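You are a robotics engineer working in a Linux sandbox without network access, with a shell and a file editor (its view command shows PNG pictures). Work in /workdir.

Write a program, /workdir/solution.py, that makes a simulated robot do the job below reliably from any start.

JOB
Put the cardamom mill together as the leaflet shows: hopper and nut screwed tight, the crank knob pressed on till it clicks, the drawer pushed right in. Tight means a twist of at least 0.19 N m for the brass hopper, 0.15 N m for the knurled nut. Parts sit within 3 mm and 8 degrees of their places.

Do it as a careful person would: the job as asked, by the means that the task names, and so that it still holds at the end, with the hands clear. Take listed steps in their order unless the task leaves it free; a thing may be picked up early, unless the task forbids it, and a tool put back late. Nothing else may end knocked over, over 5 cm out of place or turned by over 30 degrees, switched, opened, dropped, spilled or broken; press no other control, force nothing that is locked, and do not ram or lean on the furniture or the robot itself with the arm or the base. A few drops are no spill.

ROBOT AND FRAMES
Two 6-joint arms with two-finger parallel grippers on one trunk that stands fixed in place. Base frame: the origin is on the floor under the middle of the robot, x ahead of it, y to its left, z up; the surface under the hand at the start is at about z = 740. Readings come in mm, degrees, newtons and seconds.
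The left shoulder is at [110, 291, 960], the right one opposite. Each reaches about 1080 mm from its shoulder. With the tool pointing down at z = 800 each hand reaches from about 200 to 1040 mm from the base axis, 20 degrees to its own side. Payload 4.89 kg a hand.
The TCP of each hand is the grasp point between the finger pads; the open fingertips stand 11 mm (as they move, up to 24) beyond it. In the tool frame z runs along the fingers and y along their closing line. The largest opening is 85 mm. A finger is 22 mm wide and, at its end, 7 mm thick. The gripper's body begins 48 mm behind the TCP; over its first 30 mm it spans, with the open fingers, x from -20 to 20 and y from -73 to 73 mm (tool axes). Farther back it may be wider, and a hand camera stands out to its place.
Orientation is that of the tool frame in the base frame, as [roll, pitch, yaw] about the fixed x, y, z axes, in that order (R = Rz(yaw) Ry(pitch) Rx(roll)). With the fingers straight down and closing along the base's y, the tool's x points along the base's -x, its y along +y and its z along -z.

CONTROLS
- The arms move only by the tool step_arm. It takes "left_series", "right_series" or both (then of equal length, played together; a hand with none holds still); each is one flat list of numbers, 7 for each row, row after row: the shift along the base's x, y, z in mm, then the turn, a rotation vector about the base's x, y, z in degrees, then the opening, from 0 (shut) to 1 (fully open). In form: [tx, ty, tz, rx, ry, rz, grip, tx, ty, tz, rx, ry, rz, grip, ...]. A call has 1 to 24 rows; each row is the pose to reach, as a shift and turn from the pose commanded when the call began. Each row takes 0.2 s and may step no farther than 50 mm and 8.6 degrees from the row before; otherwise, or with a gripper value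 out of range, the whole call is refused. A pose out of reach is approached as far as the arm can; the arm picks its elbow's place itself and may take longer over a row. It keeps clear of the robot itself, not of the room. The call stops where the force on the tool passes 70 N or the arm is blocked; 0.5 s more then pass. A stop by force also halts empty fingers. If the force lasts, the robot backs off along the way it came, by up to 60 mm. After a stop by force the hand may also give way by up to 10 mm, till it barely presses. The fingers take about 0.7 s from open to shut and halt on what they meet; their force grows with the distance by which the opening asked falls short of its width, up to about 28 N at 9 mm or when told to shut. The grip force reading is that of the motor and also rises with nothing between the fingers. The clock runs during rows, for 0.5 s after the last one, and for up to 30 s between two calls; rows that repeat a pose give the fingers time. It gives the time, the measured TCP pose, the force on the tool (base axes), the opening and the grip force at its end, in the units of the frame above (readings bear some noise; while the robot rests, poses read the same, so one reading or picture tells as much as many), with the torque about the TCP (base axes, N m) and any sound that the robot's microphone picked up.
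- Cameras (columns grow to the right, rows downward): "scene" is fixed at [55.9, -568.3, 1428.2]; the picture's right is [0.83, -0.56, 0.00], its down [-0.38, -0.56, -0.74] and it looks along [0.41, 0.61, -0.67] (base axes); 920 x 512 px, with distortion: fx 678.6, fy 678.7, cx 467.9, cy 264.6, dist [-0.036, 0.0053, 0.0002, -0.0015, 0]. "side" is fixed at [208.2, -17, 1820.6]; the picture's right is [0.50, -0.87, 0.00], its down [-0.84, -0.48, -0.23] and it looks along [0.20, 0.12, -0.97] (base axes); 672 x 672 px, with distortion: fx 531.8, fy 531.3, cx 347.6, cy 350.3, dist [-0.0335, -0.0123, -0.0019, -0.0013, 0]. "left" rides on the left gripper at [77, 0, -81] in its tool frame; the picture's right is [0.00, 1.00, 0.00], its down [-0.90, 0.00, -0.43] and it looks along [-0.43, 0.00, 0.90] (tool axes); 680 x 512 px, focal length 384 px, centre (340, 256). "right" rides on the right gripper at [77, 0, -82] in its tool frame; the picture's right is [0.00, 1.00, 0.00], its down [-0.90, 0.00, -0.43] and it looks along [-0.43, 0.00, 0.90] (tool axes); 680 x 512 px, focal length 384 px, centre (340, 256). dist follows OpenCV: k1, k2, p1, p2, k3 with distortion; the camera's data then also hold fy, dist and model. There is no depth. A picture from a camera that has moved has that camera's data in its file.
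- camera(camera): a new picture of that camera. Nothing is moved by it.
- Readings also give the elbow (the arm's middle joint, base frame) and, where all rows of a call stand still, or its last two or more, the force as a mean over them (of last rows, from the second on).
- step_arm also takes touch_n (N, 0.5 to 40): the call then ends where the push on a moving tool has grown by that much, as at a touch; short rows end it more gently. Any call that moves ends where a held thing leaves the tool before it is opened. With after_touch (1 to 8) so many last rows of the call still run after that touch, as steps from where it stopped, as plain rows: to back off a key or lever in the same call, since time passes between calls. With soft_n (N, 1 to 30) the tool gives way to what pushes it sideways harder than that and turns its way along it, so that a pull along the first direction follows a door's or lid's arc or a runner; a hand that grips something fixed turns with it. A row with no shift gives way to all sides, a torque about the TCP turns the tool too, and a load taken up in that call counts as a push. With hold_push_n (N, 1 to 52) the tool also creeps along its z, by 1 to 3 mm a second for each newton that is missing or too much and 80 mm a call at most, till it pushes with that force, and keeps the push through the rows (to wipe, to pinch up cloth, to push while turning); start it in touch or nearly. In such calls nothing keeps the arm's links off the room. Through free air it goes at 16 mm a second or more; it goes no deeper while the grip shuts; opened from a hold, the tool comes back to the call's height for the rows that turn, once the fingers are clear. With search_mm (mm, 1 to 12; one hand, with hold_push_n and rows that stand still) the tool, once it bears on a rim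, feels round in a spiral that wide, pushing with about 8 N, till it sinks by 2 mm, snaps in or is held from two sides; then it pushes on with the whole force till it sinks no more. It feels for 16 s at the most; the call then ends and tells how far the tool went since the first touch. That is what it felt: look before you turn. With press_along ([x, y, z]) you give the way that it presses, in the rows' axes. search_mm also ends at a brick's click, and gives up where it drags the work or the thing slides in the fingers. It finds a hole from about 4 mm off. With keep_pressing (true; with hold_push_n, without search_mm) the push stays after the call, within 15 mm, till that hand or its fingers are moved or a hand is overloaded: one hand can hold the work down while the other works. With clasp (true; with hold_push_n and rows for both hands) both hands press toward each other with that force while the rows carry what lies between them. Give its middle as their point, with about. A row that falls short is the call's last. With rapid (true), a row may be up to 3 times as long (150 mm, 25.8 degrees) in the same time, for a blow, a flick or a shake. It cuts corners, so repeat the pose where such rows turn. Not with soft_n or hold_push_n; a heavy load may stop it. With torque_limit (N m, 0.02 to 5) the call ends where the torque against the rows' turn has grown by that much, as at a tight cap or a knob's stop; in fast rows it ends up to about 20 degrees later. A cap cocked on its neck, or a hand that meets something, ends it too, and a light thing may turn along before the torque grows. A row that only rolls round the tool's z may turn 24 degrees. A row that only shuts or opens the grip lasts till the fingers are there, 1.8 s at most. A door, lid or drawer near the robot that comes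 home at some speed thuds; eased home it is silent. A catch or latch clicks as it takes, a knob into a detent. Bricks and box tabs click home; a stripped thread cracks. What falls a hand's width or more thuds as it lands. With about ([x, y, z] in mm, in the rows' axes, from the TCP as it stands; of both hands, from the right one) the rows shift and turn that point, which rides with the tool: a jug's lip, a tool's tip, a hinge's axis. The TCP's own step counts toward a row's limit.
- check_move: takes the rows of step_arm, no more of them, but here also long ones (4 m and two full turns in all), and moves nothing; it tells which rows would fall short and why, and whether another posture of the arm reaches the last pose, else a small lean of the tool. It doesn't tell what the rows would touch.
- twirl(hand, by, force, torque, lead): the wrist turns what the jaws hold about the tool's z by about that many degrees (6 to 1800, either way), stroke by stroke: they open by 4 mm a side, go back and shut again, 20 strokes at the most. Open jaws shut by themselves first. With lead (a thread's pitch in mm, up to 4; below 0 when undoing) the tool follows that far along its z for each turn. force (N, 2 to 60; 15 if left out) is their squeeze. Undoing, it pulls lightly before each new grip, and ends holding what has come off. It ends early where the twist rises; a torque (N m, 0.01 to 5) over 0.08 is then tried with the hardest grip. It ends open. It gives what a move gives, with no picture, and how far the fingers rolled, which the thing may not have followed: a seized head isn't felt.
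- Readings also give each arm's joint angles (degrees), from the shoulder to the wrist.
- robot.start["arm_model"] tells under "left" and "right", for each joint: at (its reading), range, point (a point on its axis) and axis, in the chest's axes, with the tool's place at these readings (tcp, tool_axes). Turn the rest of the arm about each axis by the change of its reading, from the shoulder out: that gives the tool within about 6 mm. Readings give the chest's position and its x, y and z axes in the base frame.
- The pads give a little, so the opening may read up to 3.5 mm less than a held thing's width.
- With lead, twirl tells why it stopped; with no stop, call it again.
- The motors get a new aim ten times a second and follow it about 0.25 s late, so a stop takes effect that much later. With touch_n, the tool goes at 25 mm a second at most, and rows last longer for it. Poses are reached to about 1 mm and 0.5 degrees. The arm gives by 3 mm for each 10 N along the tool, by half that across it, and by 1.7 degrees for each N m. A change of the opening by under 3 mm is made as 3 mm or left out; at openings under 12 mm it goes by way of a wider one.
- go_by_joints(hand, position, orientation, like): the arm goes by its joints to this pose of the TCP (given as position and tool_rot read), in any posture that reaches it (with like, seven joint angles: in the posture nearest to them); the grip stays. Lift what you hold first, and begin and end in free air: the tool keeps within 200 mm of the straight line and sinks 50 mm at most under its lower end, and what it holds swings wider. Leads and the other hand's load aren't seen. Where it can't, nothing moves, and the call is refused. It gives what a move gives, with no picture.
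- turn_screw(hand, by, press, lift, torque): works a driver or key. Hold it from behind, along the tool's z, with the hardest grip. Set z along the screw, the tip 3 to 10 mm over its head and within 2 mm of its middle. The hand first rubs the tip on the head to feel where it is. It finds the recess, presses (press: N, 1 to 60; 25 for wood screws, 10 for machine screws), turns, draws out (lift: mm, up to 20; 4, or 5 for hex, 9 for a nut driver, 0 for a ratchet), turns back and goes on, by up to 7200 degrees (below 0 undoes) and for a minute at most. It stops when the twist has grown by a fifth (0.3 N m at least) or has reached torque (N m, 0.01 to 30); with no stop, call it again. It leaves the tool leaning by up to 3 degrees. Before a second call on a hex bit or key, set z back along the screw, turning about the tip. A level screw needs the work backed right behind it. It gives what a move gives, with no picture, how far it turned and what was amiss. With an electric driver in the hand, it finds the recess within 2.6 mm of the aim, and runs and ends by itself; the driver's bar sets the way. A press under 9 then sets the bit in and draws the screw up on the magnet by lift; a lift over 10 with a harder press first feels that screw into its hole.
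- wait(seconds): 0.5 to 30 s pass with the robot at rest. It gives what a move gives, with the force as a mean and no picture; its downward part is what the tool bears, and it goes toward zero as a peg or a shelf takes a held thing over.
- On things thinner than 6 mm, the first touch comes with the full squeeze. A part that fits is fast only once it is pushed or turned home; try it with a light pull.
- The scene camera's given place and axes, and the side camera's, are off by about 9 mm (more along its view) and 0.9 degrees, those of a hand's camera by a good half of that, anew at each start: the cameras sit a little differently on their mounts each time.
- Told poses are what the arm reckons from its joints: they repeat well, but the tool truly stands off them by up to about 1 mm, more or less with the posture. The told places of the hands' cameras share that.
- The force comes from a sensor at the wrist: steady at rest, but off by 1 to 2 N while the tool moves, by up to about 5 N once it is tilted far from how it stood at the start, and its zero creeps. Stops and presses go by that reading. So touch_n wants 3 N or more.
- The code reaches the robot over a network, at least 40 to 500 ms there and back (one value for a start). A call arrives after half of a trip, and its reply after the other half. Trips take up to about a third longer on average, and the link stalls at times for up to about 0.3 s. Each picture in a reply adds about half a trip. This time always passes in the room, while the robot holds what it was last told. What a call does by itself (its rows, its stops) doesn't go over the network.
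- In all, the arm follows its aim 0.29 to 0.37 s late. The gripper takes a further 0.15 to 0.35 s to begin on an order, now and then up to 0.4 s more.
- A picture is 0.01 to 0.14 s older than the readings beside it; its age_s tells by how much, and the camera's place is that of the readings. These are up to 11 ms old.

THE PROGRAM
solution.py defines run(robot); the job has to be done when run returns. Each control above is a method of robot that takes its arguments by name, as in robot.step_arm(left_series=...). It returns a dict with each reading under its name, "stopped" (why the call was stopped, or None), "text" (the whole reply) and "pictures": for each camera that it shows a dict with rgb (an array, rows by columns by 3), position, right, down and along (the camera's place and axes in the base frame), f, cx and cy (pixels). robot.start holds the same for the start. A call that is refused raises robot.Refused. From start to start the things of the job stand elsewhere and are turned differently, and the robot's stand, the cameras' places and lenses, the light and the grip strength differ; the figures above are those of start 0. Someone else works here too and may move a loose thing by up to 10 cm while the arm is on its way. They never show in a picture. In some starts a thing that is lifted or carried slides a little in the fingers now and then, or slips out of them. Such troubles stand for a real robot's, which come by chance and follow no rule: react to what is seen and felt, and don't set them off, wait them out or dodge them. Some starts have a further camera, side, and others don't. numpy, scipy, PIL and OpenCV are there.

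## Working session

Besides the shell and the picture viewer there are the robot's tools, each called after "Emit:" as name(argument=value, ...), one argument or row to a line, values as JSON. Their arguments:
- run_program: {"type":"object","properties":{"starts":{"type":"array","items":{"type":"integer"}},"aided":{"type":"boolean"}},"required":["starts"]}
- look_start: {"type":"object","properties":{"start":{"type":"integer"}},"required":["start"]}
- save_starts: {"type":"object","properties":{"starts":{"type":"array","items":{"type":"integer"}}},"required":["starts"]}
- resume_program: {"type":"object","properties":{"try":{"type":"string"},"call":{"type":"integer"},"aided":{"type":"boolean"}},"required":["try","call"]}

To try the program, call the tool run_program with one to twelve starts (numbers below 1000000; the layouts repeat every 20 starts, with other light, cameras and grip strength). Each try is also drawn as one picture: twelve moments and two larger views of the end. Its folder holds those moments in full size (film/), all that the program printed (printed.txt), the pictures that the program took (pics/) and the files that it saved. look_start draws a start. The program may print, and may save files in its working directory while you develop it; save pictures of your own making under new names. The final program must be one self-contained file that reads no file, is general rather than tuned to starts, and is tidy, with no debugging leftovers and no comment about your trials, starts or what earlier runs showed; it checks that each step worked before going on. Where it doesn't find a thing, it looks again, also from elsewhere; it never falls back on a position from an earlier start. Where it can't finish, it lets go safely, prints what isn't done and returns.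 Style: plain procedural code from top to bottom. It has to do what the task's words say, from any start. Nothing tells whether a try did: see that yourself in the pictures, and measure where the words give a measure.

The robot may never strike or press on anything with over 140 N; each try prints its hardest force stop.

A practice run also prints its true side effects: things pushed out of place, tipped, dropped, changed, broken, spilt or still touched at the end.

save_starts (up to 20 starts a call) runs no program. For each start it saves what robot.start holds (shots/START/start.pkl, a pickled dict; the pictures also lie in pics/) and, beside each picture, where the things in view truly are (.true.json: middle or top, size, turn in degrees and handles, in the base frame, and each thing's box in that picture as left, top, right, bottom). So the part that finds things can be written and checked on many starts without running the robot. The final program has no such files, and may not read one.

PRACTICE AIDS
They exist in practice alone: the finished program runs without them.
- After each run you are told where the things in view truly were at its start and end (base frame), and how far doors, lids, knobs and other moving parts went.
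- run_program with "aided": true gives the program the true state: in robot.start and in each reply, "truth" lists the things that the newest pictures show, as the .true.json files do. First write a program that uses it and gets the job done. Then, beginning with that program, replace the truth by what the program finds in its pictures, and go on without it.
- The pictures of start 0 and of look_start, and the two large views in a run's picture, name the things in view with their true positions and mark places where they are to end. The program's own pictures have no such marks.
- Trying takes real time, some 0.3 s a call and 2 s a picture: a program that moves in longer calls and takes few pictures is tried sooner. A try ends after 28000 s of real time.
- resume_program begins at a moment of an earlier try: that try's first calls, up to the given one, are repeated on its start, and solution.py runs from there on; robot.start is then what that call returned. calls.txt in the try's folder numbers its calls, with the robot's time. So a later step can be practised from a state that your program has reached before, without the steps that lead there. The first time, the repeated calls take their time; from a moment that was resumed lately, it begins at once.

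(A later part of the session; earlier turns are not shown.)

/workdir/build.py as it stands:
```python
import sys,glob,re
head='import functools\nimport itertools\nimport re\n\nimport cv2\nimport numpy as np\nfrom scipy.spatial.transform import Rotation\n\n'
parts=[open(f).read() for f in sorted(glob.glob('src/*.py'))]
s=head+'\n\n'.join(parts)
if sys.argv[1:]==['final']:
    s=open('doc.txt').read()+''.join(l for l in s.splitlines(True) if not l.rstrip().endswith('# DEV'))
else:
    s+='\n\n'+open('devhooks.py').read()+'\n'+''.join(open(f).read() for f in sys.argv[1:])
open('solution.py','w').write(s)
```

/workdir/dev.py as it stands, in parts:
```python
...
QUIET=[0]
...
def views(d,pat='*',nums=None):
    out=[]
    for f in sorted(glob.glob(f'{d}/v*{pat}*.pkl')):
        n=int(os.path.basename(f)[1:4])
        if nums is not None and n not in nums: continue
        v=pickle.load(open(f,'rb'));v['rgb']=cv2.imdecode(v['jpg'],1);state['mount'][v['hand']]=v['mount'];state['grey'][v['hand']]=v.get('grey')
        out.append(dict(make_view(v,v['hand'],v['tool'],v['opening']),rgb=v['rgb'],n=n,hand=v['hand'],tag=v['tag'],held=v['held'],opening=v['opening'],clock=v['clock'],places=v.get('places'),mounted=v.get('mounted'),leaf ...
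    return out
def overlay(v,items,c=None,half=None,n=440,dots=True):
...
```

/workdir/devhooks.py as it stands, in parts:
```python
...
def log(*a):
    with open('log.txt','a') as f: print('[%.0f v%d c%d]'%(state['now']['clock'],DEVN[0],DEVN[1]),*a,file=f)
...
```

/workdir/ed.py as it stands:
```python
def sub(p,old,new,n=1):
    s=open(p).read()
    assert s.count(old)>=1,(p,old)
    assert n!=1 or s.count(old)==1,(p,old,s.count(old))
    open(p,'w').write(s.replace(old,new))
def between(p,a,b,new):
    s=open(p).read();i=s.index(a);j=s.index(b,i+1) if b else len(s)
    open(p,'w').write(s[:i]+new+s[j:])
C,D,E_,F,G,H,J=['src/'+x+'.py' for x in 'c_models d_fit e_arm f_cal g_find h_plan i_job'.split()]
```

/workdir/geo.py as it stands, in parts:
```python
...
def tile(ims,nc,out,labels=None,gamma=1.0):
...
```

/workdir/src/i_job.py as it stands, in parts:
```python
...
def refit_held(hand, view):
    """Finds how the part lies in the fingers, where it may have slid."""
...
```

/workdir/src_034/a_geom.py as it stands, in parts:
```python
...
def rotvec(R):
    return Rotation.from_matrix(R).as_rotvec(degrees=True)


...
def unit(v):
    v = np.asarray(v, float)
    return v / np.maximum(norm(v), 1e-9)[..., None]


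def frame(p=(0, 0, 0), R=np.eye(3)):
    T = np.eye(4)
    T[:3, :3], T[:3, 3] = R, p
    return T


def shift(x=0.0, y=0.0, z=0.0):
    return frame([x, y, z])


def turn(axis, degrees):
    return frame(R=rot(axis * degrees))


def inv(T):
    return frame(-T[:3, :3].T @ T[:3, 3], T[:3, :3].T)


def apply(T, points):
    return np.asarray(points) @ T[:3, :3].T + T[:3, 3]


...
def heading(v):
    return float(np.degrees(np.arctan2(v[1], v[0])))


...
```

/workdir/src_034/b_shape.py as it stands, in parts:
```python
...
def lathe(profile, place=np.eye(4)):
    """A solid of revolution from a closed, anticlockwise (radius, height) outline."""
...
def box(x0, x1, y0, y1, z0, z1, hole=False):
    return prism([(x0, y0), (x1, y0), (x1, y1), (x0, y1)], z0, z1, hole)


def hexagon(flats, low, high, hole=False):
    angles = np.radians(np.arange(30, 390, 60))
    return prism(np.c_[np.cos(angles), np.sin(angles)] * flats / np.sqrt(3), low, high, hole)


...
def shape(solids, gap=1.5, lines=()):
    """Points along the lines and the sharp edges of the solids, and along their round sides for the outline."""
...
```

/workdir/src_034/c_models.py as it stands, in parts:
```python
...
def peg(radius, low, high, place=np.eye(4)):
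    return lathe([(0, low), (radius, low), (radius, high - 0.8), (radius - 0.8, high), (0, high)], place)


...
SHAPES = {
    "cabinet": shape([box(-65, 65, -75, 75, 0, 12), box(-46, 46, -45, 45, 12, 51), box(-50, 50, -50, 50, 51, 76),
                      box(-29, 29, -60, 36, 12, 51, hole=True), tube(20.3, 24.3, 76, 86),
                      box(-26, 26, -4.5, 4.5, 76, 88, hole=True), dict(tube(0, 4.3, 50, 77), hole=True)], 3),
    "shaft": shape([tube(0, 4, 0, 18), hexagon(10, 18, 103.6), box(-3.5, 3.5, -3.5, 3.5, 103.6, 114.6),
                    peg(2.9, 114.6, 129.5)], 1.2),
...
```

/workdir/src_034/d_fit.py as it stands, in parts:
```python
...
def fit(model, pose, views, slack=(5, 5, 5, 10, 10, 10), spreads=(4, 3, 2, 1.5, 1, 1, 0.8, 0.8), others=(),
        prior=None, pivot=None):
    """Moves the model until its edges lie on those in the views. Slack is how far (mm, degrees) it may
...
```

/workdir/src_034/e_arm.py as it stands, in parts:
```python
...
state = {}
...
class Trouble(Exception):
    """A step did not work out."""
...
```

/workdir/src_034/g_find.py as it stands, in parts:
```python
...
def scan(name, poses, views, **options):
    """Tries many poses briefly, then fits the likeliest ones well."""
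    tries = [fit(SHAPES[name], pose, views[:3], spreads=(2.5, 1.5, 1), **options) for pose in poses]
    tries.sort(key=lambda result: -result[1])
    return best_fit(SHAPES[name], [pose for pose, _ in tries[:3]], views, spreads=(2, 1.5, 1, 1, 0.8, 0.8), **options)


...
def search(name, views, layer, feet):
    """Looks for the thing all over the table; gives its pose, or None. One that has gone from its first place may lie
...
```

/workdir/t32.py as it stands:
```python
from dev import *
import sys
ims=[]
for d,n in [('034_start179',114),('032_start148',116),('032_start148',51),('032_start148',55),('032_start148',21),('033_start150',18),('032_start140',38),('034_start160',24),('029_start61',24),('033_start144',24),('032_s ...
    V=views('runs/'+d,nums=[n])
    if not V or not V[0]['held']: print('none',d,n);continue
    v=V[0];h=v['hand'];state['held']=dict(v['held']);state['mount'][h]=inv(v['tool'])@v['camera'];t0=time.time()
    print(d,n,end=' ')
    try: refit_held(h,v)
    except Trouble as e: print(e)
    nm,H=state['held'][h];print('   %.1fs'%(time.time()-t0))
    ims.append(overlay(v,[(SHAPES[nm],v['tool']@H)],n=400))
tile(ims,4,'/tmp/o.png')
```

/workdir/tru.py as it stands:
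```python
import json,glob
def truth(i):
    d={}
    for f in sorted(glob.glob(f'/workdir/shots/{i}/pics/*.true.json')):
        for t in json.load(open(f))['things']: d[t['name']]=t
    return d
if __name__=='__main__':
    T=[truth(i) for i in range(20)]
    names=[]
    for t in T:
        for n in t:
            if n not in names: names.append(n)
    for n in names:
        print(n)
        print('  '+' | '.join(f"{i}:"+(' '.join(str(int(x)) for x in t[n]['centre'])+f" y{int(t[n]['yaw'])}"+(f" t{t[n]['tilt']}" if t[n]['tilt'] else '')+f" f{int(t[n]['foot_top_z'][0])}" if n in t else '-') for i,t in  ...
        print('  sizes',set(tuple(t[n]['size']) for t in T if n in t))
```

View /tmp/o.png

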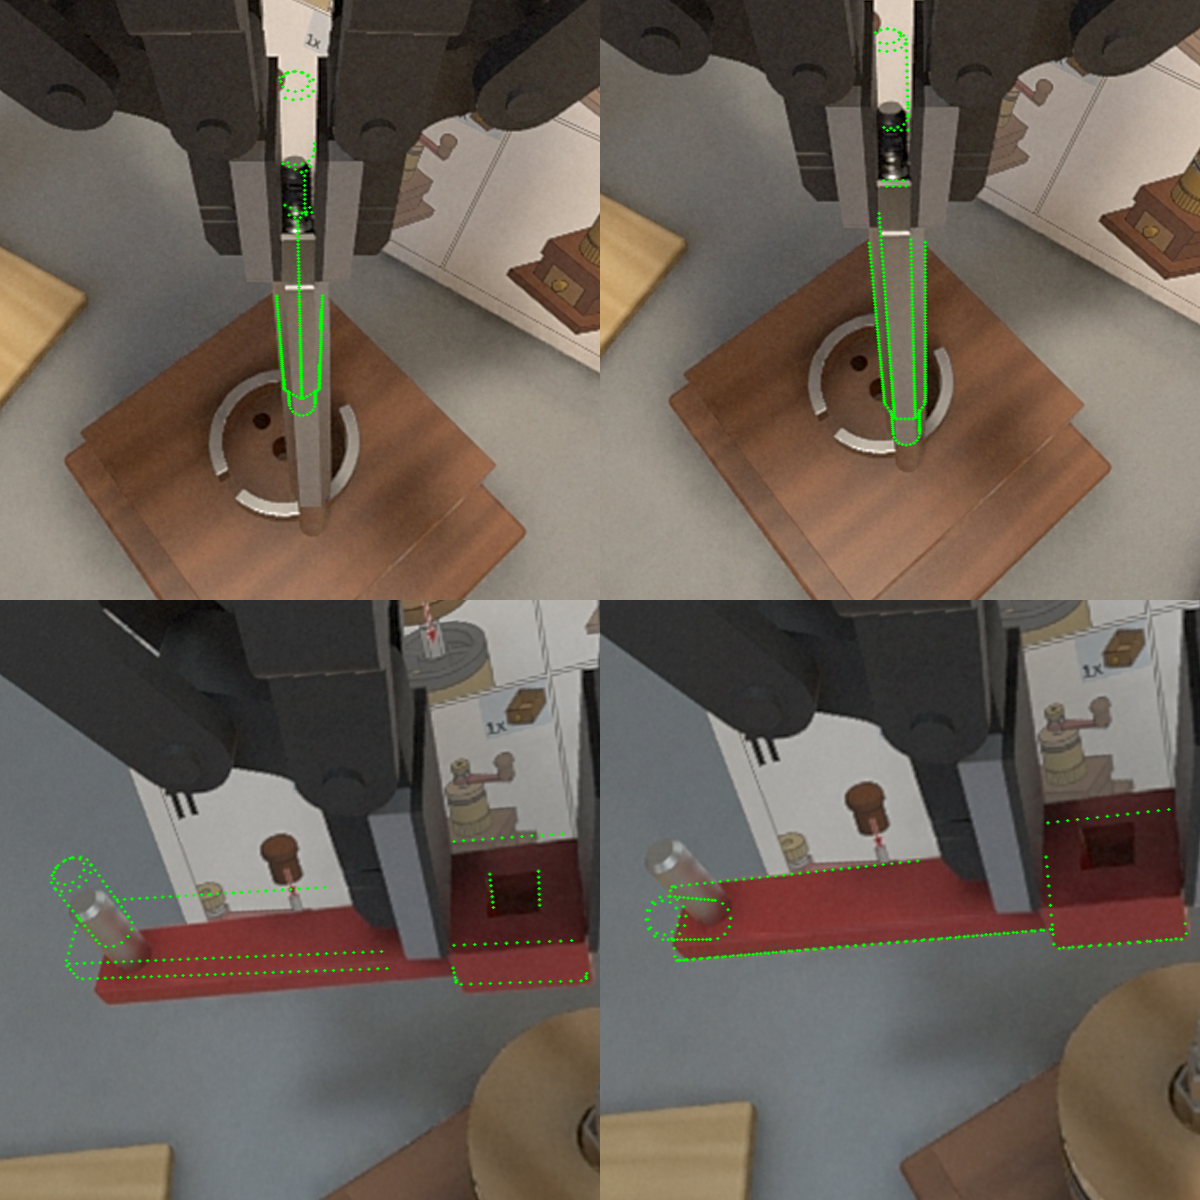

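```bash
cd /workdir && cat > p48.py <<'E'
from ed import *
between(J,'def refit_held','def find_shaft','''def refit_held(hand, view):
    """Finds how the part lies in the fingers, where it may have slid down."""
    name, held = state["held"][hand]
    own, pads = [dict(view, camera=state["mount"][hand])], apply(inv(held), Z * 15)
    pose, score = fit(SHAPES[name], held, own, (1.5, 0.7, 0.4, 1, 2, 3), pivot=pads)
    drops, rolls = range(0, 32 if score < 0.48 or name == "shaft" else 8, 4), (0, 30, -30) if name == "shaft" else (0,)
    down = unit(view["tool"][2, :3] * [-1, 0, -1])
    slides = [frame(Z * 15 + down * drop + np.cross(Y, down) * aside) @ turn(Y, angle) @ frame(Z * -15) @ held @ turn(Z, roll)
              for drop, aside, angle, roll in itertools.product(drops, (-4, 0, 4), range(-12, 13, 6), rolls)]
    slid, better = scan(name, slides, own, slack=(2, 0.5, 2, 2, 5, 5), pivot=pads)
    log('held', name, *(f"| {(p - held)[:3, 3]} {rotvec(p[:3, :3] @ held[:3, :3].T)} {s:.2f}" for p, s in ((pose, score), (slid, better))))  # DEV
    pose, score = (slid, better) if better > score + 0.08 else (pose, score)
    if max(score, better) < 0.38:
        raise Trouble(f"the {name} lies amiss in the fingers")
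    state["held"][hand] = name, pose


''')
E
python3 p48.py && python3 build.py && python3 t32.py | cut -c1-200
```

```text
034_start179 114 held drawer | [ 1.43  0.08 -0.24] [ 0.19 -0.69  0.78] 0.21 | [ 7.05  0.57 20.47] [-0.19  3.26  0.12] 0.70
   0.9s
032_start148 116 held lid | [-0.44 -0.33 -0.03] [0.17 0.1  0.01] 0.28 | [-2.75 -0.01  0.27] [-0.79  9.94  0.77] 0.30
the lid lies amiss in the fingers
   0.7s
none 032_start148 51
032_start148 55 held shaft | [ 1.16 -0.72 -0.51] [ 0.68  0.37 -0.43] 0.25 | [-0.57 -3.13  0.28] [30.06  2.14  8.46] 0.75
   4.4s
032_start148 21 held shaft | [ 2.8   0.97 -0.05] [-0.48  1.23 -0.59] 0.26 | [27.98 -2.64  0.69] [ -2.22  13.94 -29.42] 0.66
   3.5s
033_start150 18 held shaft | [-0.81  0.18  0.02] [ 0.22 -0.26 -0.36] 0.44 | [-0.95  0.2   0.39] [ 0.22 -0.08 -0.73] 0.45
   3.6s
032_start140 38 held cone burr | [ 0.24 -0.14  0.09] [0.3  0.65 0.15] 0.38 | [-0.91  0.15  1.28] [-0.59  0.36 -3.15] 0.42
   0.7s
034_start160 24 held cone burr | [ 0.62  0.18 -0.02] [-0.03 -0.12  0.05] 0.45 | [ 0.65  0.21 -0.12] [-0.03 -0.22  0.23] 0.44
   0.6s
029_start61 24 held cone burr | [-0.64  0.1   0.06] [-0.45 -0.37 -0.56] 0.43 | [-1.36  0.2   0.72] [-0.8  -0.95 -2.38] 0.45
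   0.7s
033_start144 24 held cone burr | [0.2  0.28 0.08] [-0.2   0.87 -1.  ] 0.45 | [-1.17  0.44  1.33] [-0.6   0.11 -1.46] 0.47
   0.7s
032_start156 54 held crank | [ 1.18 -0.13  0.13] [ 0.37  0.17 -0.2 ] 0.27 | [-0.59 -0.53  3.22] [ 2.31  1.16 -2.03] 0.49
   1.0s
```

View /tmp/o.png

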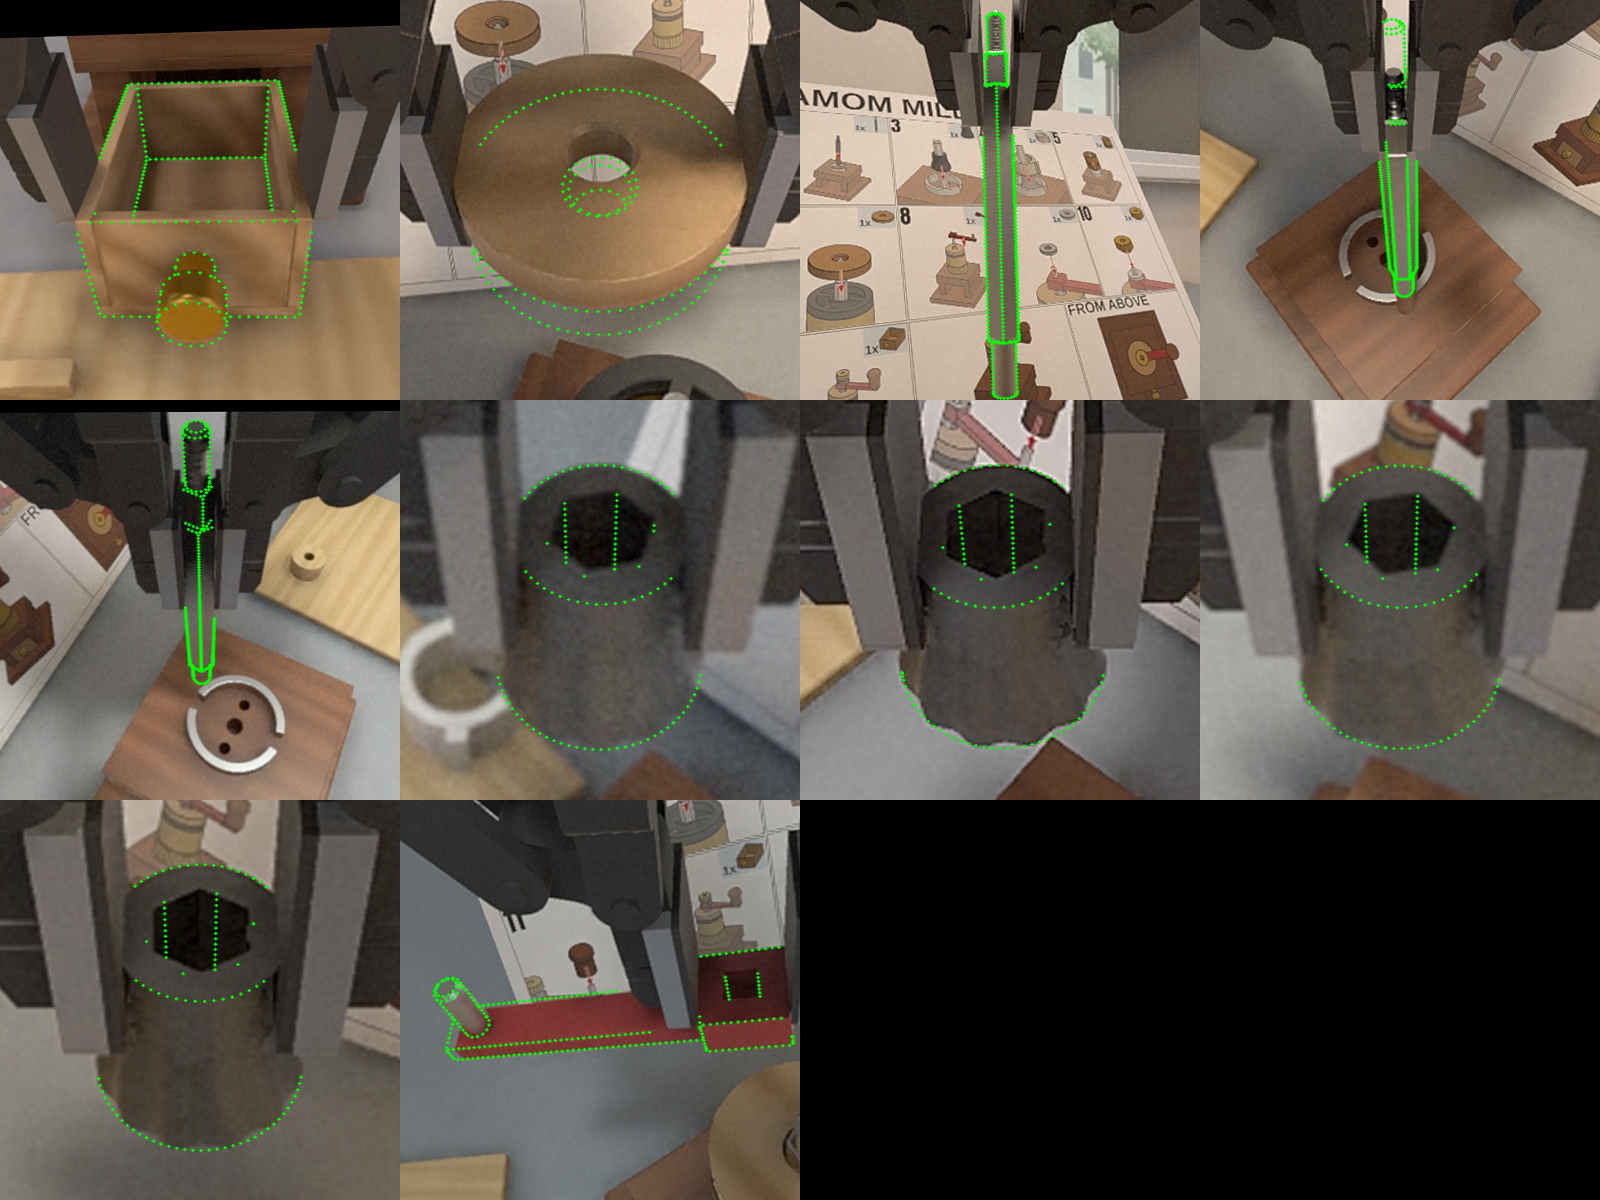

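```bash
cd /workdir && cat src/b_shape.py; cat dev.py; grep -h "peck cone" runs/03[34]*/log.txt | cut -c1-140 | head -50
```

```text
# ---------------------------------------------------------------- shapes

def lathe(profile, place=np.eye(4)):
    """A solid of revolution from a closed, anticlockwise (radius, height) outline."""
    profile = np.array(profile, float)
    low = profile[:, 1].min() - 1
    cells = np.round((profile - [0, low]) * 10).astype(np.int32)
    section = np.zeros((cells[:, 1].max() + 11, cells[:, 0].max() + 11), np.uint8)
    cv2.fillPoly(section, [cells], 1)
    both = np.hstack([section[:, ::-1], section])
    depth = cv2.distanceTransform(both, cv2.DIST_L2, 3) - cv2.distanceTransform(1 - both, cv2.DIST_L2, 3)
    return dict(profile=profile, low=low, depth=depth[:, section.shape[1]:] / 10, place=place, hole=False)


def prism(outline, low, high, hole=False):
    """An upright solid, or a hole, from a convex, anticlockwise (x, y) outline."""
    return dict(outline=np.array(outline, float), low=low, high=high, hole=hole)


def box(x0, x1, y0, y1, z0, z1, hole=False):
    return prism([(x0, y0), (x1, y0), (x1, y1), (x0, y1)], z0, z1, hole)


def hexagon(flats, low, high, hole=False):
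    angles = np.radians(np.arange(30, 390, 60))
    return prism(np.c_[np.cos(angles), np.sin(angles)] * flats / np.sqrt(3), low, high, hole)


def depth_in(solids, points):
    """About how far each point lies inside the solids; below 0 outside."""
    total = np.full(len(points), -9.0)
    for s in solids:
        if "profile" in s:
            p = apply(inv(s["place"]), points)
            rows, columns = s["depth"].shape
            i = np.clip(np.round((p[:, 2] - s["low"]) * 10), 0, rows - 1).astype(int)
            j = np.clip(np.round(np.hypot(p[:, 0], p[:, 1]) * 10), 0, columns - 1).astype(int)
            d = s["depth"][i, j]
        else:
            inward = unit(np.roll(s["outline"], -1, 0) - s["outline"]) @ [[0, 1], [-1, 0]]
            d = (inward @ points[:, :2].T - (inward * s["outline"]).sum(1)[:, None]).min(0)
            d = np.minimum(d, np.minimum(points[:, 2] - s["low"], s["high"] - points[:, 2]))
        total = np.minimum(total, -d) if s["hole"] else np.maximum(total, d)
    return total


def stations(a, b, gap):
    n = max(1, round(norm(b - a) / gap))
    return a + (b - a) * ((np.arange(n) + 0.5) / n)[:, None]


def shape(solids, gap=1.5, lines=()):
    """Points along the lines and the sharp edges of the solids, and along their round sides for the outline."""
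    def straight(a, b):
        points = stations(np.array(a), np.array(b), gap)
        return np.c_[points, np.tile(unit(np.subtract(b, a)), (len(points), 1))]

    edges, sides, rounds, hulls = [straight(a, b) for a, b in lines], [], [np.zeros((0, 12))], []
    for s in solids:
        curves = []
        if "profile" in s:
            outline, R, hull = s["profile"], s["place"][:3, :3], []
            for before, (r, z), after in zip(np.roll(outline, 1, 0), outline, np.roll(outline, -1, 0)):
                came, way = unit((r, z) - before), unit(after - (r, z))
                a = np.linspace(0, 2 * np.pi, max(12, int(6.3 * r / gap)), endpoint=False)
                ring = np.c_[np.cos(a), np.sin(a), 0 * a]
                circle = np.c_[apply(s["place"], ring * r + Z * z), np.cross(Z, ring) @ R.T]
                hull.append(circle[:, :3])
                if r > 0 and came @ way < 0.75:
                    curves.append(circle)
                elif r > 0 and came[0] * way[1] > came[1] * way[0]:
                    rounds.append(np.hstack([circle, *((ring * d[1] - Z * d[0]) @ R.T for d in (came, way))]))
                if way[1] > 0.3:
                    sides += [[*apply(s["place"], Z * h), *R[:, 2], radius, *way]
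                              for radius, h in stations(np.array([r, z]), after, gap)]
        else:
            hull = low, high = [np.c_[s["outline"], np.full(len(s["outline"]), z)] for z in (s["low"], s["high"])]
            ends = [*zip(low, np.roll(low, 1, 0)), *zip(high, np.roll(high, 1, 0)), *zip(low, high)]
            curves = [straight(a, b) for a, b in ends]
        if not s["hole"]:
            hulls.append(np.vstack(hull))
        curves = np.vstack(curves)
        u = unit(np.cross(curves[:, 3:], [0.31, 0.52, 0.79]))
        v = np.cross(curves[:, 3:], u)
        filled = sum((depth_in(solids, curves[:, :3] + 0.7 * (np.cos(a) * u + np.sin(a) * v)) > 0).astype(int)
                     for a in np.linspace(0, 2 * np.pi, 24, endpoint=False))
        edges.append(curves[(abs(filled - 12) > 1) & (filled > 2) & (filled < 21)])
    edges, rounds = np.vstack(edges), np.vstack(rounds)
    corners = np.vstack([edges[:, :3], rounds[:, :3], *hulls])
    low, high = corners.min(0), corners.max(0)
    probes = np.random.default_rng(0).uniform(low, high, (1500, 3))
    return dict(solids=solids, points=edges[:, :3], tangents=edges[:, 3:], sides=np.reshape(sides, (-1, 9)), rounds=rounds,
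                hulls=hulls, corners=corners, inside=probes[depth_in(solids, probes) > 0.6][:150],
                middle=(low + high) / 2, reach=norm(high - low) / 2)


def outline_points(model, eye):
    """Edge and outline points, with their tangents, for an eye in the model's own frame."""
    centre, axis, (radius, outward, upward) = model["sides"][:, :3], model["sides"][:, 3:6], model["sides"][:, 6:].T
    along = ((eye - centre) * axis).sum(1)
    across = eye - centre - axis * along[:, None]
    cosine = (radius + outward / upward * along) / np.maximum(norm(across), 1e-6)
    ok = abs(cosine) < 0.95
    sine = np.sqrt(1 - np.minimum(cosine ** 2, 1))
    rounds = model["rounds"]
    rim = ((eye - rounds[:, :3]) * rounds[:, 6:9]).sum(1) * ((eye - rounds[:, :3]) * rounds[:, 9:]).sum(1) < 0
    points, tangents = [model["points"], rounds[rim, :3]], [model["tangents"], rounds[rim, 3:6]]
    for sign in (1, -1):
        out = unit(across) * cosine[:, None] + sign * np.cross(axis, unit(across)) * sine[:, None]
        points.append((centre + out * radius[:, None])[ok])
        tangents.append((out * outward[:, None] + axis * upward[:, None])[ok])
    return np.vstack(points), np.vstack(tangents)


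def hidden(model, pose, points, eye):
    """Which points the model, standing at pose, hides from the eye."""
    points, eye = apply(inv(pose), points), apply(inv(pose), eye)
    way = unit(eye - points)
    nearest = ((model["middle"] - points) * way).sum(1)
    near = norm(points + way * nearest[:, None] - model["middle"]) < model["reach"]
    start = np.maximum(nearest - model["reach"], 0.6)[near]
    steps = start[:, None] + np.linspace(0, 1, 36) ** 1.4 * (nearest[near] + model["reach"] - start)[:, None]
    probes = points[near, None] + way[near, None] * steps[..., None]
    result = np.zeros(len(points), bool)
    result[near] = (depth_in(model["solids"], probes.reshape(-1, 3)) > 0.22).reshape(steps.shape).any(1)
    return result
import glob,pickle,os,time,json,functools,itertools,re
import numpy as np, cv2
from scipy.spatial.transform import Rotation
from scipy.ndimage import maximum_filter1d
from geo import tile
from tru import truth
np.set_printoptions(precision=2,suppress=True,linewidth=200)
for f in sorted(glob.glob('/workdir/src/*.py')): exec(compile(open(f).read(),f,'exec'))
NAMES={'cabinet':'mill cabinet','shaft':'mill shaft','cone burr':'cone burr','ring burr':'ring burr','hopper':'brass hopper','bearing ring':'bearing ring','lid':'hopper lid','crank':'crank arm','washer':'thick washer','nut':'knurled nut','knob':'crank knob','drawer':'mill drawer','draining board':'draining board','bamboo board':'bamboo board'}
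QUIET=[0]
state.update(held={},grey={},fast=set(),stuck=set(),doubt=False,breadth=600,barred=[],heard='',hand='right',surveys=0,first=([],{}),mount=dict.fromkeys(HANDS,NOMINAL_MOUNT))
def stage(t): pass
def log(*a):
    if not QUIET[0]: print(*a)
def ps(T): return f"{T[:3,3]} yaw {heading(T[:3,0]):.1f} tilt {T[:2,2]*57.3}"
def views(d,pat='*',nums=None):
    out=[]
    for f in sorted(glob.glob(f'{d}/v*{pat}*.pkl')):
        n=int(os.path.basename(f)[1:4])
        if nums is not None and n not in nums: continue
        v=pickle.load(open(f,'rb'));v['rgb']=cv2.imdecode(v['jpg'],1);state['mount'][v['hand']]=v['mount'];state['grey'][v['hand']]=v.get('grey')
        out.append(dict(make_view(v,v['hand'],v['tool'],v['opening']),rgb=v['rgb'],n=n,hand=v['hand'],tag=v['tag'],held=v['held'],opening=v['opening'],clock=v['clock'],places=v.get('places'),mounted=v.get('mounted'),leaflet=v.get('leaflet')))
    return out
def overlay(v,items,c=None,half=None,n=440,dots=True):
    m,T=items[0]
    if c is None: c=apply(T,m['middle'])
    if half is None: half=m['reach']*1.05
    C=v['camera'];a=unit(c-C[:3,3]);r=unit(np.cross(C[:3,1],a))*-1;d=np.cross(a,r)
    g=np.linspace(-half,half,n);P=c+g[None,:,None]*r+g[:,None,None]*d
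    uv=project(v,P).astype(np.float32)
    im=cv2.remap(v['rgb'],uv[...,0],uv[...,1],cv2.INTER_CUBIC)
    im=(255*(im/255.)**0.75).astype(np.uint8)
    if dots:
      for k,(m,T) in enumerate(items):
        p,t=visible_edges(m,T,v,[x for j,x in enumerate(items) if j!=k]);w=apply(T,p)-C[:3,3]
        w=w*(norm(c-C[:3,3])/(w@a))[:,None]
        for x,y in zip((w@r+half)/(2*half)*(n-1),(w@d+half)/(2*half)*(n-1)):
            cv2.circle(im,(int(round(x*8)),int(round(y*8))),8,[(0,255,0),(255,0,255),(0,255,255),(255,255,0)][k%4],-1,cv2.LINE_AA,3)
    return im
[218 v27 c60] peck cone burr [0. 0. 0.] 3 z 158.3 goal 101.7 F [-0.9 -0.1  1.3] lat [0.55 0.93]
[219 v27 c61] peck cone burr [0.55 0.93 0.  ] 6 z 158.3 goal 101.7 F [-1.  -0.2  0.9] lat [-0.1  0. ]
[222 v27 c63] peck cone burr [0. 0. 6.] 3 z 158.6 goal 101.7 F [-0.7 -0.6  0.6] lat [-0.12  0.43]
[224 v27 c64] peck cone burr [-0.12  0.43  6.  ] 6 z 158.6 goal 101.7 F [-0.4  0.   0.9] lat [0.2 0.3]
[232 v27 c67] peck cone burr [ 0.  0. -6.] 3 z 102.0 goal 101.7 F [-0.9  0.2  0. ] lat [0.68 0.21]
[241 v27 c60] peck cone burr [0. 0. 0.] 3 z 103.6 goal 102.7 F [-0.6  0.8  0.1] lat [ 0.95 -0.74]
[187 v24 c47] peck cone burr [0. 0. 0.] 3 z 159.4 goal 101.7 F [ 0.  -0.3  0.6] lat [ 0.38 -0.5 ]
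[188 v24 c48] peck cone burr [ 0.38 -0.5   0.  ] 6 z 159.4 goal 101.7 F [-0.2 -0.2  1.2] lat [0.3 0.4]
[192 v24 c50] peck cone burr [0. 0. 6.] 3 z 159.5 goal 101.7 F [-0.2  0.   0.2] lat [ 0.56 -0.16]
[193 v24 c51] peck cone burr [ 0.56 -0.16  6.  ] 6 z 159.5 goal 101.7 F [-0.1 -0.1  0.8] lat [ 0.2 -0.1]
[197 v24 c53] peck cone burr [ 0.  0. -6.] 3 z 159.2 goal 101.7 F [ 0.1 -0.2  0.4] lat [ 0.19 -0.05]
[199 v24 c54] peck cone burr [ 0.19 -0.05 -6.  ] 6 z 159.2 goal 101.7 F [0.  0.  0.4] lat [0.1 0.4]
[202 v24 c56] peck cone burr [ 0.  0. 12.] 3 z 159.6 goal 101.7 F [ 0.2 -0.1  0.7] lat [0.23 0.39]
[204 v24 c57] peck cone burr [ 0.23  0.39 12.  ] 6 z 159.6 goal 101.7 F [-0.1  0.   0.7] lat [0.4 0. ]
[214 v24 c60] peck cone burr [  0.   0. -12.] 3 z 101.4 goal 101.7 F [ 0.1 -0.2 -0.3] lat [-0.2  0.6]
[210 v24 c47] peck cone burr [0. 0. 0.] 3 z 101.5 goal 101.7 F [-0.2  0.1 -0.1] lat [ 0.61 -0.2 ]
[173 v24 c47] peck cone burr [0. 0. 0.] 3 z 102.0 goal 102.1 F [0.  0.1 0.3] lat [ 0.02 -0.01]
[239 v27 c57] peck cone burr [0. 0. 0.] 3 z 102.7 goal 102.4 F [ 0.3 -0.1 -0.3] lat [-0.05  0.3 ]
[217 v24 c48] peck cone burr [0. 0. 0.] 3 z 102.3 goal 101.4 F [-0.5 -0.5  0.2] lat [ 0.04 -0.43]
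[194 v24 c49] peck cone burr [0. 0. 0.] 3 z 76.3 goal 76.0 F [0.1 0.5 1.5] lat [0.21 0.59]
[184 v24 c47] peck cone burr [0. 0. 0.] 3 z 101.5 goal 101.7 F [ 0.2  0.  -0.8] lat [-0.34  0.06]
[176 v24 c45] peck cone burr [0. 0. 0.] 3 z 159.1 goal 102.2 F [0.6 0.6 1.4] lat [0.31 0.53]
[177 v24 c46] peck cone burr [0.31 0.53 0.  ] 6 z 159.1 goal 102.2 F [0.5 0.  1.4] lat [0.2 0.2]
[181 v24 c48] peck cone burr [0. 0. 6.] 3 z 158.9 goal 102.2 F [-0.2  0.7  1.3] lat [0.49 0.55]
[182 v24 c49] peck cone burr [0.49 0.55 6.  ] 6 z 159.5 goal 102.2 F [-0.2  0.5  0.8] lat [ 0.2 -0.5]
[191 v24 c52] peck cone burr [ 0.  0. -6.] 3 z 101.8 goal 102.2 F [-0.5  0.2  0.5] lat [ 0.43 -0.68]
[243 v27 c62] peck cone burr [0. 0. 0.] 3 z 158.7 goal 101.8 F [0.2 0.2 0.6] lat [ 0.43 -0.43]
[244 v27 c63] peck cone burr [ 0.43 -0.43  0.  ] 6 z 158.7 goal 101.8 F [ 0.3  0.5 -0.3] lat [0.3 0.4]
[248 v27 c65] peck cone burr [0. 0. 6.] 3 z 158.9 goal 101.8 F [-0.1  0.3  0.5] lat [ 0.43 -0.23]
[250 v27 c66] peck cone burr [ 0.43 -0.23  6.  ] 6 z 158.9 goal 101.8 F [ 0.4  0.3 -0.7] lat [0.2 0.4]
[259 v27 c69] peck cone burr [ 0.  0. -6.] 3 z 101.9 goal 101.8 F [ 0.6  0.3 -0.8] lat [0.14 0.67]
[240 v27 c60] peck cone burr [0. 0. 0.] 3 z 101.8 goal 101.7 F [-1.2  0.5 -0.5] lat [ 0.32 -0.02]
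[218 v24 c47] peck cone burr [0. 0. 0.] 3 z 102.2 goal 102.0 F [ 0.1  0.2 -1. ] lat [-0.14 -0.42]
[229 v27 c57] peck cone burr [0. 0. 0.] 3 z 102.3 goal 102.4 F [ 0.  -0.6 -0.2] lat [0.   0.22]
[203 v24 c49] peck cone burr [0. 0. 0.] 3 z 76.4 goal 76.0 F [ 1.  -0.3  1.1] lat [-0.28  0.17]
[195 v24 c46] peck cone burr [0. 0. 0.] 3 z 101.4 goal 101.6 F [ 0.1  0.3 -0.6] lat [ 0.41 -0.74]
[184 v24 c47] peck cone burr [0. 0. 0.] 3 z 102.2 goal 102.1 F [ 0.9  0.3 -0.4] lat [ 0.2  -0.08]
[175 v24 c45] peck cone burr [0. 0. 0.] 3 z 158.5 goal 101.6 F [ 0.1 -0.3  0.4] lat [0.11 0.69]
[176 v24 c46] peck cone burr [0.11 0.69 0.  ] 6 z 158.5 goal 101.6 F [ 0.2 -0.5  0.7] lat [ 0.1 -0.5]
[180 v24 c48] peck cone burr [0. 0. 6.] 3 z 158.3 goal 101.6 F [ 0.6 -0.2 -0.1] lat [0.06 0.51]
[181 v24 c49] peck cone burr [0.06 0.51 6.  ] 6 z 158.2 goal 101.6 F [ 0.2 -0.1  1.4] lat [-0.2  0.2]
[184 v24 c51] peck cone burr [ 0.  0. -6.] 3 z 158.1 goal 101.6 F [ 0.2 -0.2  0.5] lat [0.64 0.16]
[186 v24 c52] peck cone burr [ 0.64  0.16 -6.  ] 6 z 158.2 goal 101.6 F [ 0.7 -0.3  0.6] lat [-0.1  0.3]
[189 v24 c54] peck cone burr [ 0.  0. 12.] 3 z 158.4 goal 101.6 F [-0.5  0.1 -0.1] lat [0.5  0.92]
[191 v24 c55] peck cone burr [ 0.5   0.92 12.  ] 6 z 158.3 goal 101.6 F [ 0.3  0.5 -0.2] lat [-0.3 -0.4]
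[200 v24 c58] peck cone burr [  0.   0. -12.] 3 z 101.7 goal 101.6 F [ 0.6  0.2 -0.3] lat [-0.25  0.71]
[212 v24 c53] peck cone burr [0. 0. 0.] 3 z 101.6 goal 101.5 F [ 0.2  0.2 -0.8] lat [ 0.08 -0.23]
```

```bash
cd /workdir && cat > t34.py <<'E'
from dev import *
import sys
QUIET[0]=1
cone=lambda lo,hi,fl=10.5: shape([lathe([(0, 0), (13.2, 0), (13.2, 3.7), (9.85, 14.7), (9.85, 26), (0, 26)]),hexagon(fl, lo, hi, hole=True)], 1)
crank=lambda lo,hi,h=3.7: shape([box(-9.9, 9.9, -9.9, 9.9, 0, 11.8), box(9.9, 77.8, -6.7, 6.7, 0.3, 5.7), peg(3.5, 5.7, 23.5, shift(70)),box(-h, h, -h, h, lo, hi, hole=True)])
M={'cone burr':[cone(-1,27),cone(-.1,26.1,10.5),cone(-.1,26.1,11),cone(-.1,26.1,11.5)],'crank':[crank(-1,13),crank(-.1,11.9),crank(-.1,11.9,4),crank(-.1,11.9,4.3)]}
ims=[]
for nm in M:
  R=[]
  for d in sorted(glob.glob('runs/034_start*')):
    for l in open(d+'/log.txt'):
        m=re.search(r'v(\d+) c\d+\] held '+nm,l)
        if m:
            v=views(d,nums=[int(m[1])])[0];h=v['hand'];H=v['held'][h][1];own=[dict(v,camera=inv(v['tool'])@v['camera'])]
            row=[]
            for k,mod in enumerate(M[nm]):
                SHAPES[nm]=mod
                p,s=scan(nm,[H@turn(Z,a) for a in ((-20,-10,0,10,20) if nm!='crank' else (0,))],own,slack=(1.5,.7,.7,1,2,8))
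                row+=[s,heading((inv(H)@p)[:3,0])]
                if k==1 and len(ims)<(6 if nm!='crank' else 12): ims.append(overlay(v,[(mod,v['tool']@p)],c=apply(v['tool']@p,Z*15),half=17,n=400))
            R.append(row);print(nm,d[-3:],np.array(row));break
  print(np.mean(R,0))
tile(ims,4,'/tmp/o.png')
E
python3 t34.py
```

```text
cone burr 160 [ 0.54 16.89  0.63 16.34  0.6  16.89  0.48 18.13]
cone burr 162 [ 0.58 15.82  0.66 15.93  0.64 15.99  0.54 17.24]
cone burr 163 [ 0.63  0.62  0.69  0.82  0.66  1.06  0.48 -0.95]
cone burr 164 [ 0.59 -0.42  0.67 -0.41  0.63 -0.88  0.49 -2.43]
cone burr 168 [ 0.57  0.87  0.66  0.46  0.61 -0.32  0.47 -0.69]
cone burr 170 [ 0.64 -0.82  0.71 -0.88  0.66 -0.76  0.56 -0.13]
cone burr 173 [0.59 2.58 0.66 2.28 0.64 1.88 0.5  0.  ]
cone burr 175 [ 0.57  0.49  0.64  0.38  0.6  -2.27  0.49 -4.85]
cone burr 177 [ 0.52 16.47  0.6  16.05  0.6  15.86  0.47 17.78]
cone burr 179 [ 0.53 -0.74  0.63  0.68  0.55  1.18  0.45  9.6 ]
[0.58 5.18 0.65 5.17 0.62 4.86 0.49 5.37]
crank 160 [0.73 0.24 0.71 0.23 0.7  0.25 0.63 0.35]
crank 162 [0.74 0.11 0.72 0.07 0.71 0.2  0.66 0.16]
crank 163 [0.54 0.55 0.52 0.53 0.53 0.54 0.53 0.52]
crank 164 [ 0.65 -0.38  0.65 -0.39  0.64 -0.39  0.61 -0.18]
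crank 168 [ 0.67 -0.09  0.68 -0.11  0.65 -0.05  0.59  0.19]
crank 170 [ 0.61  0.08  0.59 -0.08  0.64 -0.16  0.59 -0.08]
crank 173 [ 0.74 -0.23  0.73 -0.22  0.71 -0.41  0.66 -0.28]
crank 175 [0.8  0.27 0.77 0.25 0.76 0.24 0.72 0.16]
crank 177 [ 0.41 -0.15  0.45 -0.78  0.39 -0.05  0.36 -0.1 ]
crank 179 [ 0.87 -0.04  0.83 -0.05  0.82 -0.03  0.77  0.02]
[ 0.68  0.04  0.67 -0.05  0.65  0.01  0.61  0.08]
```

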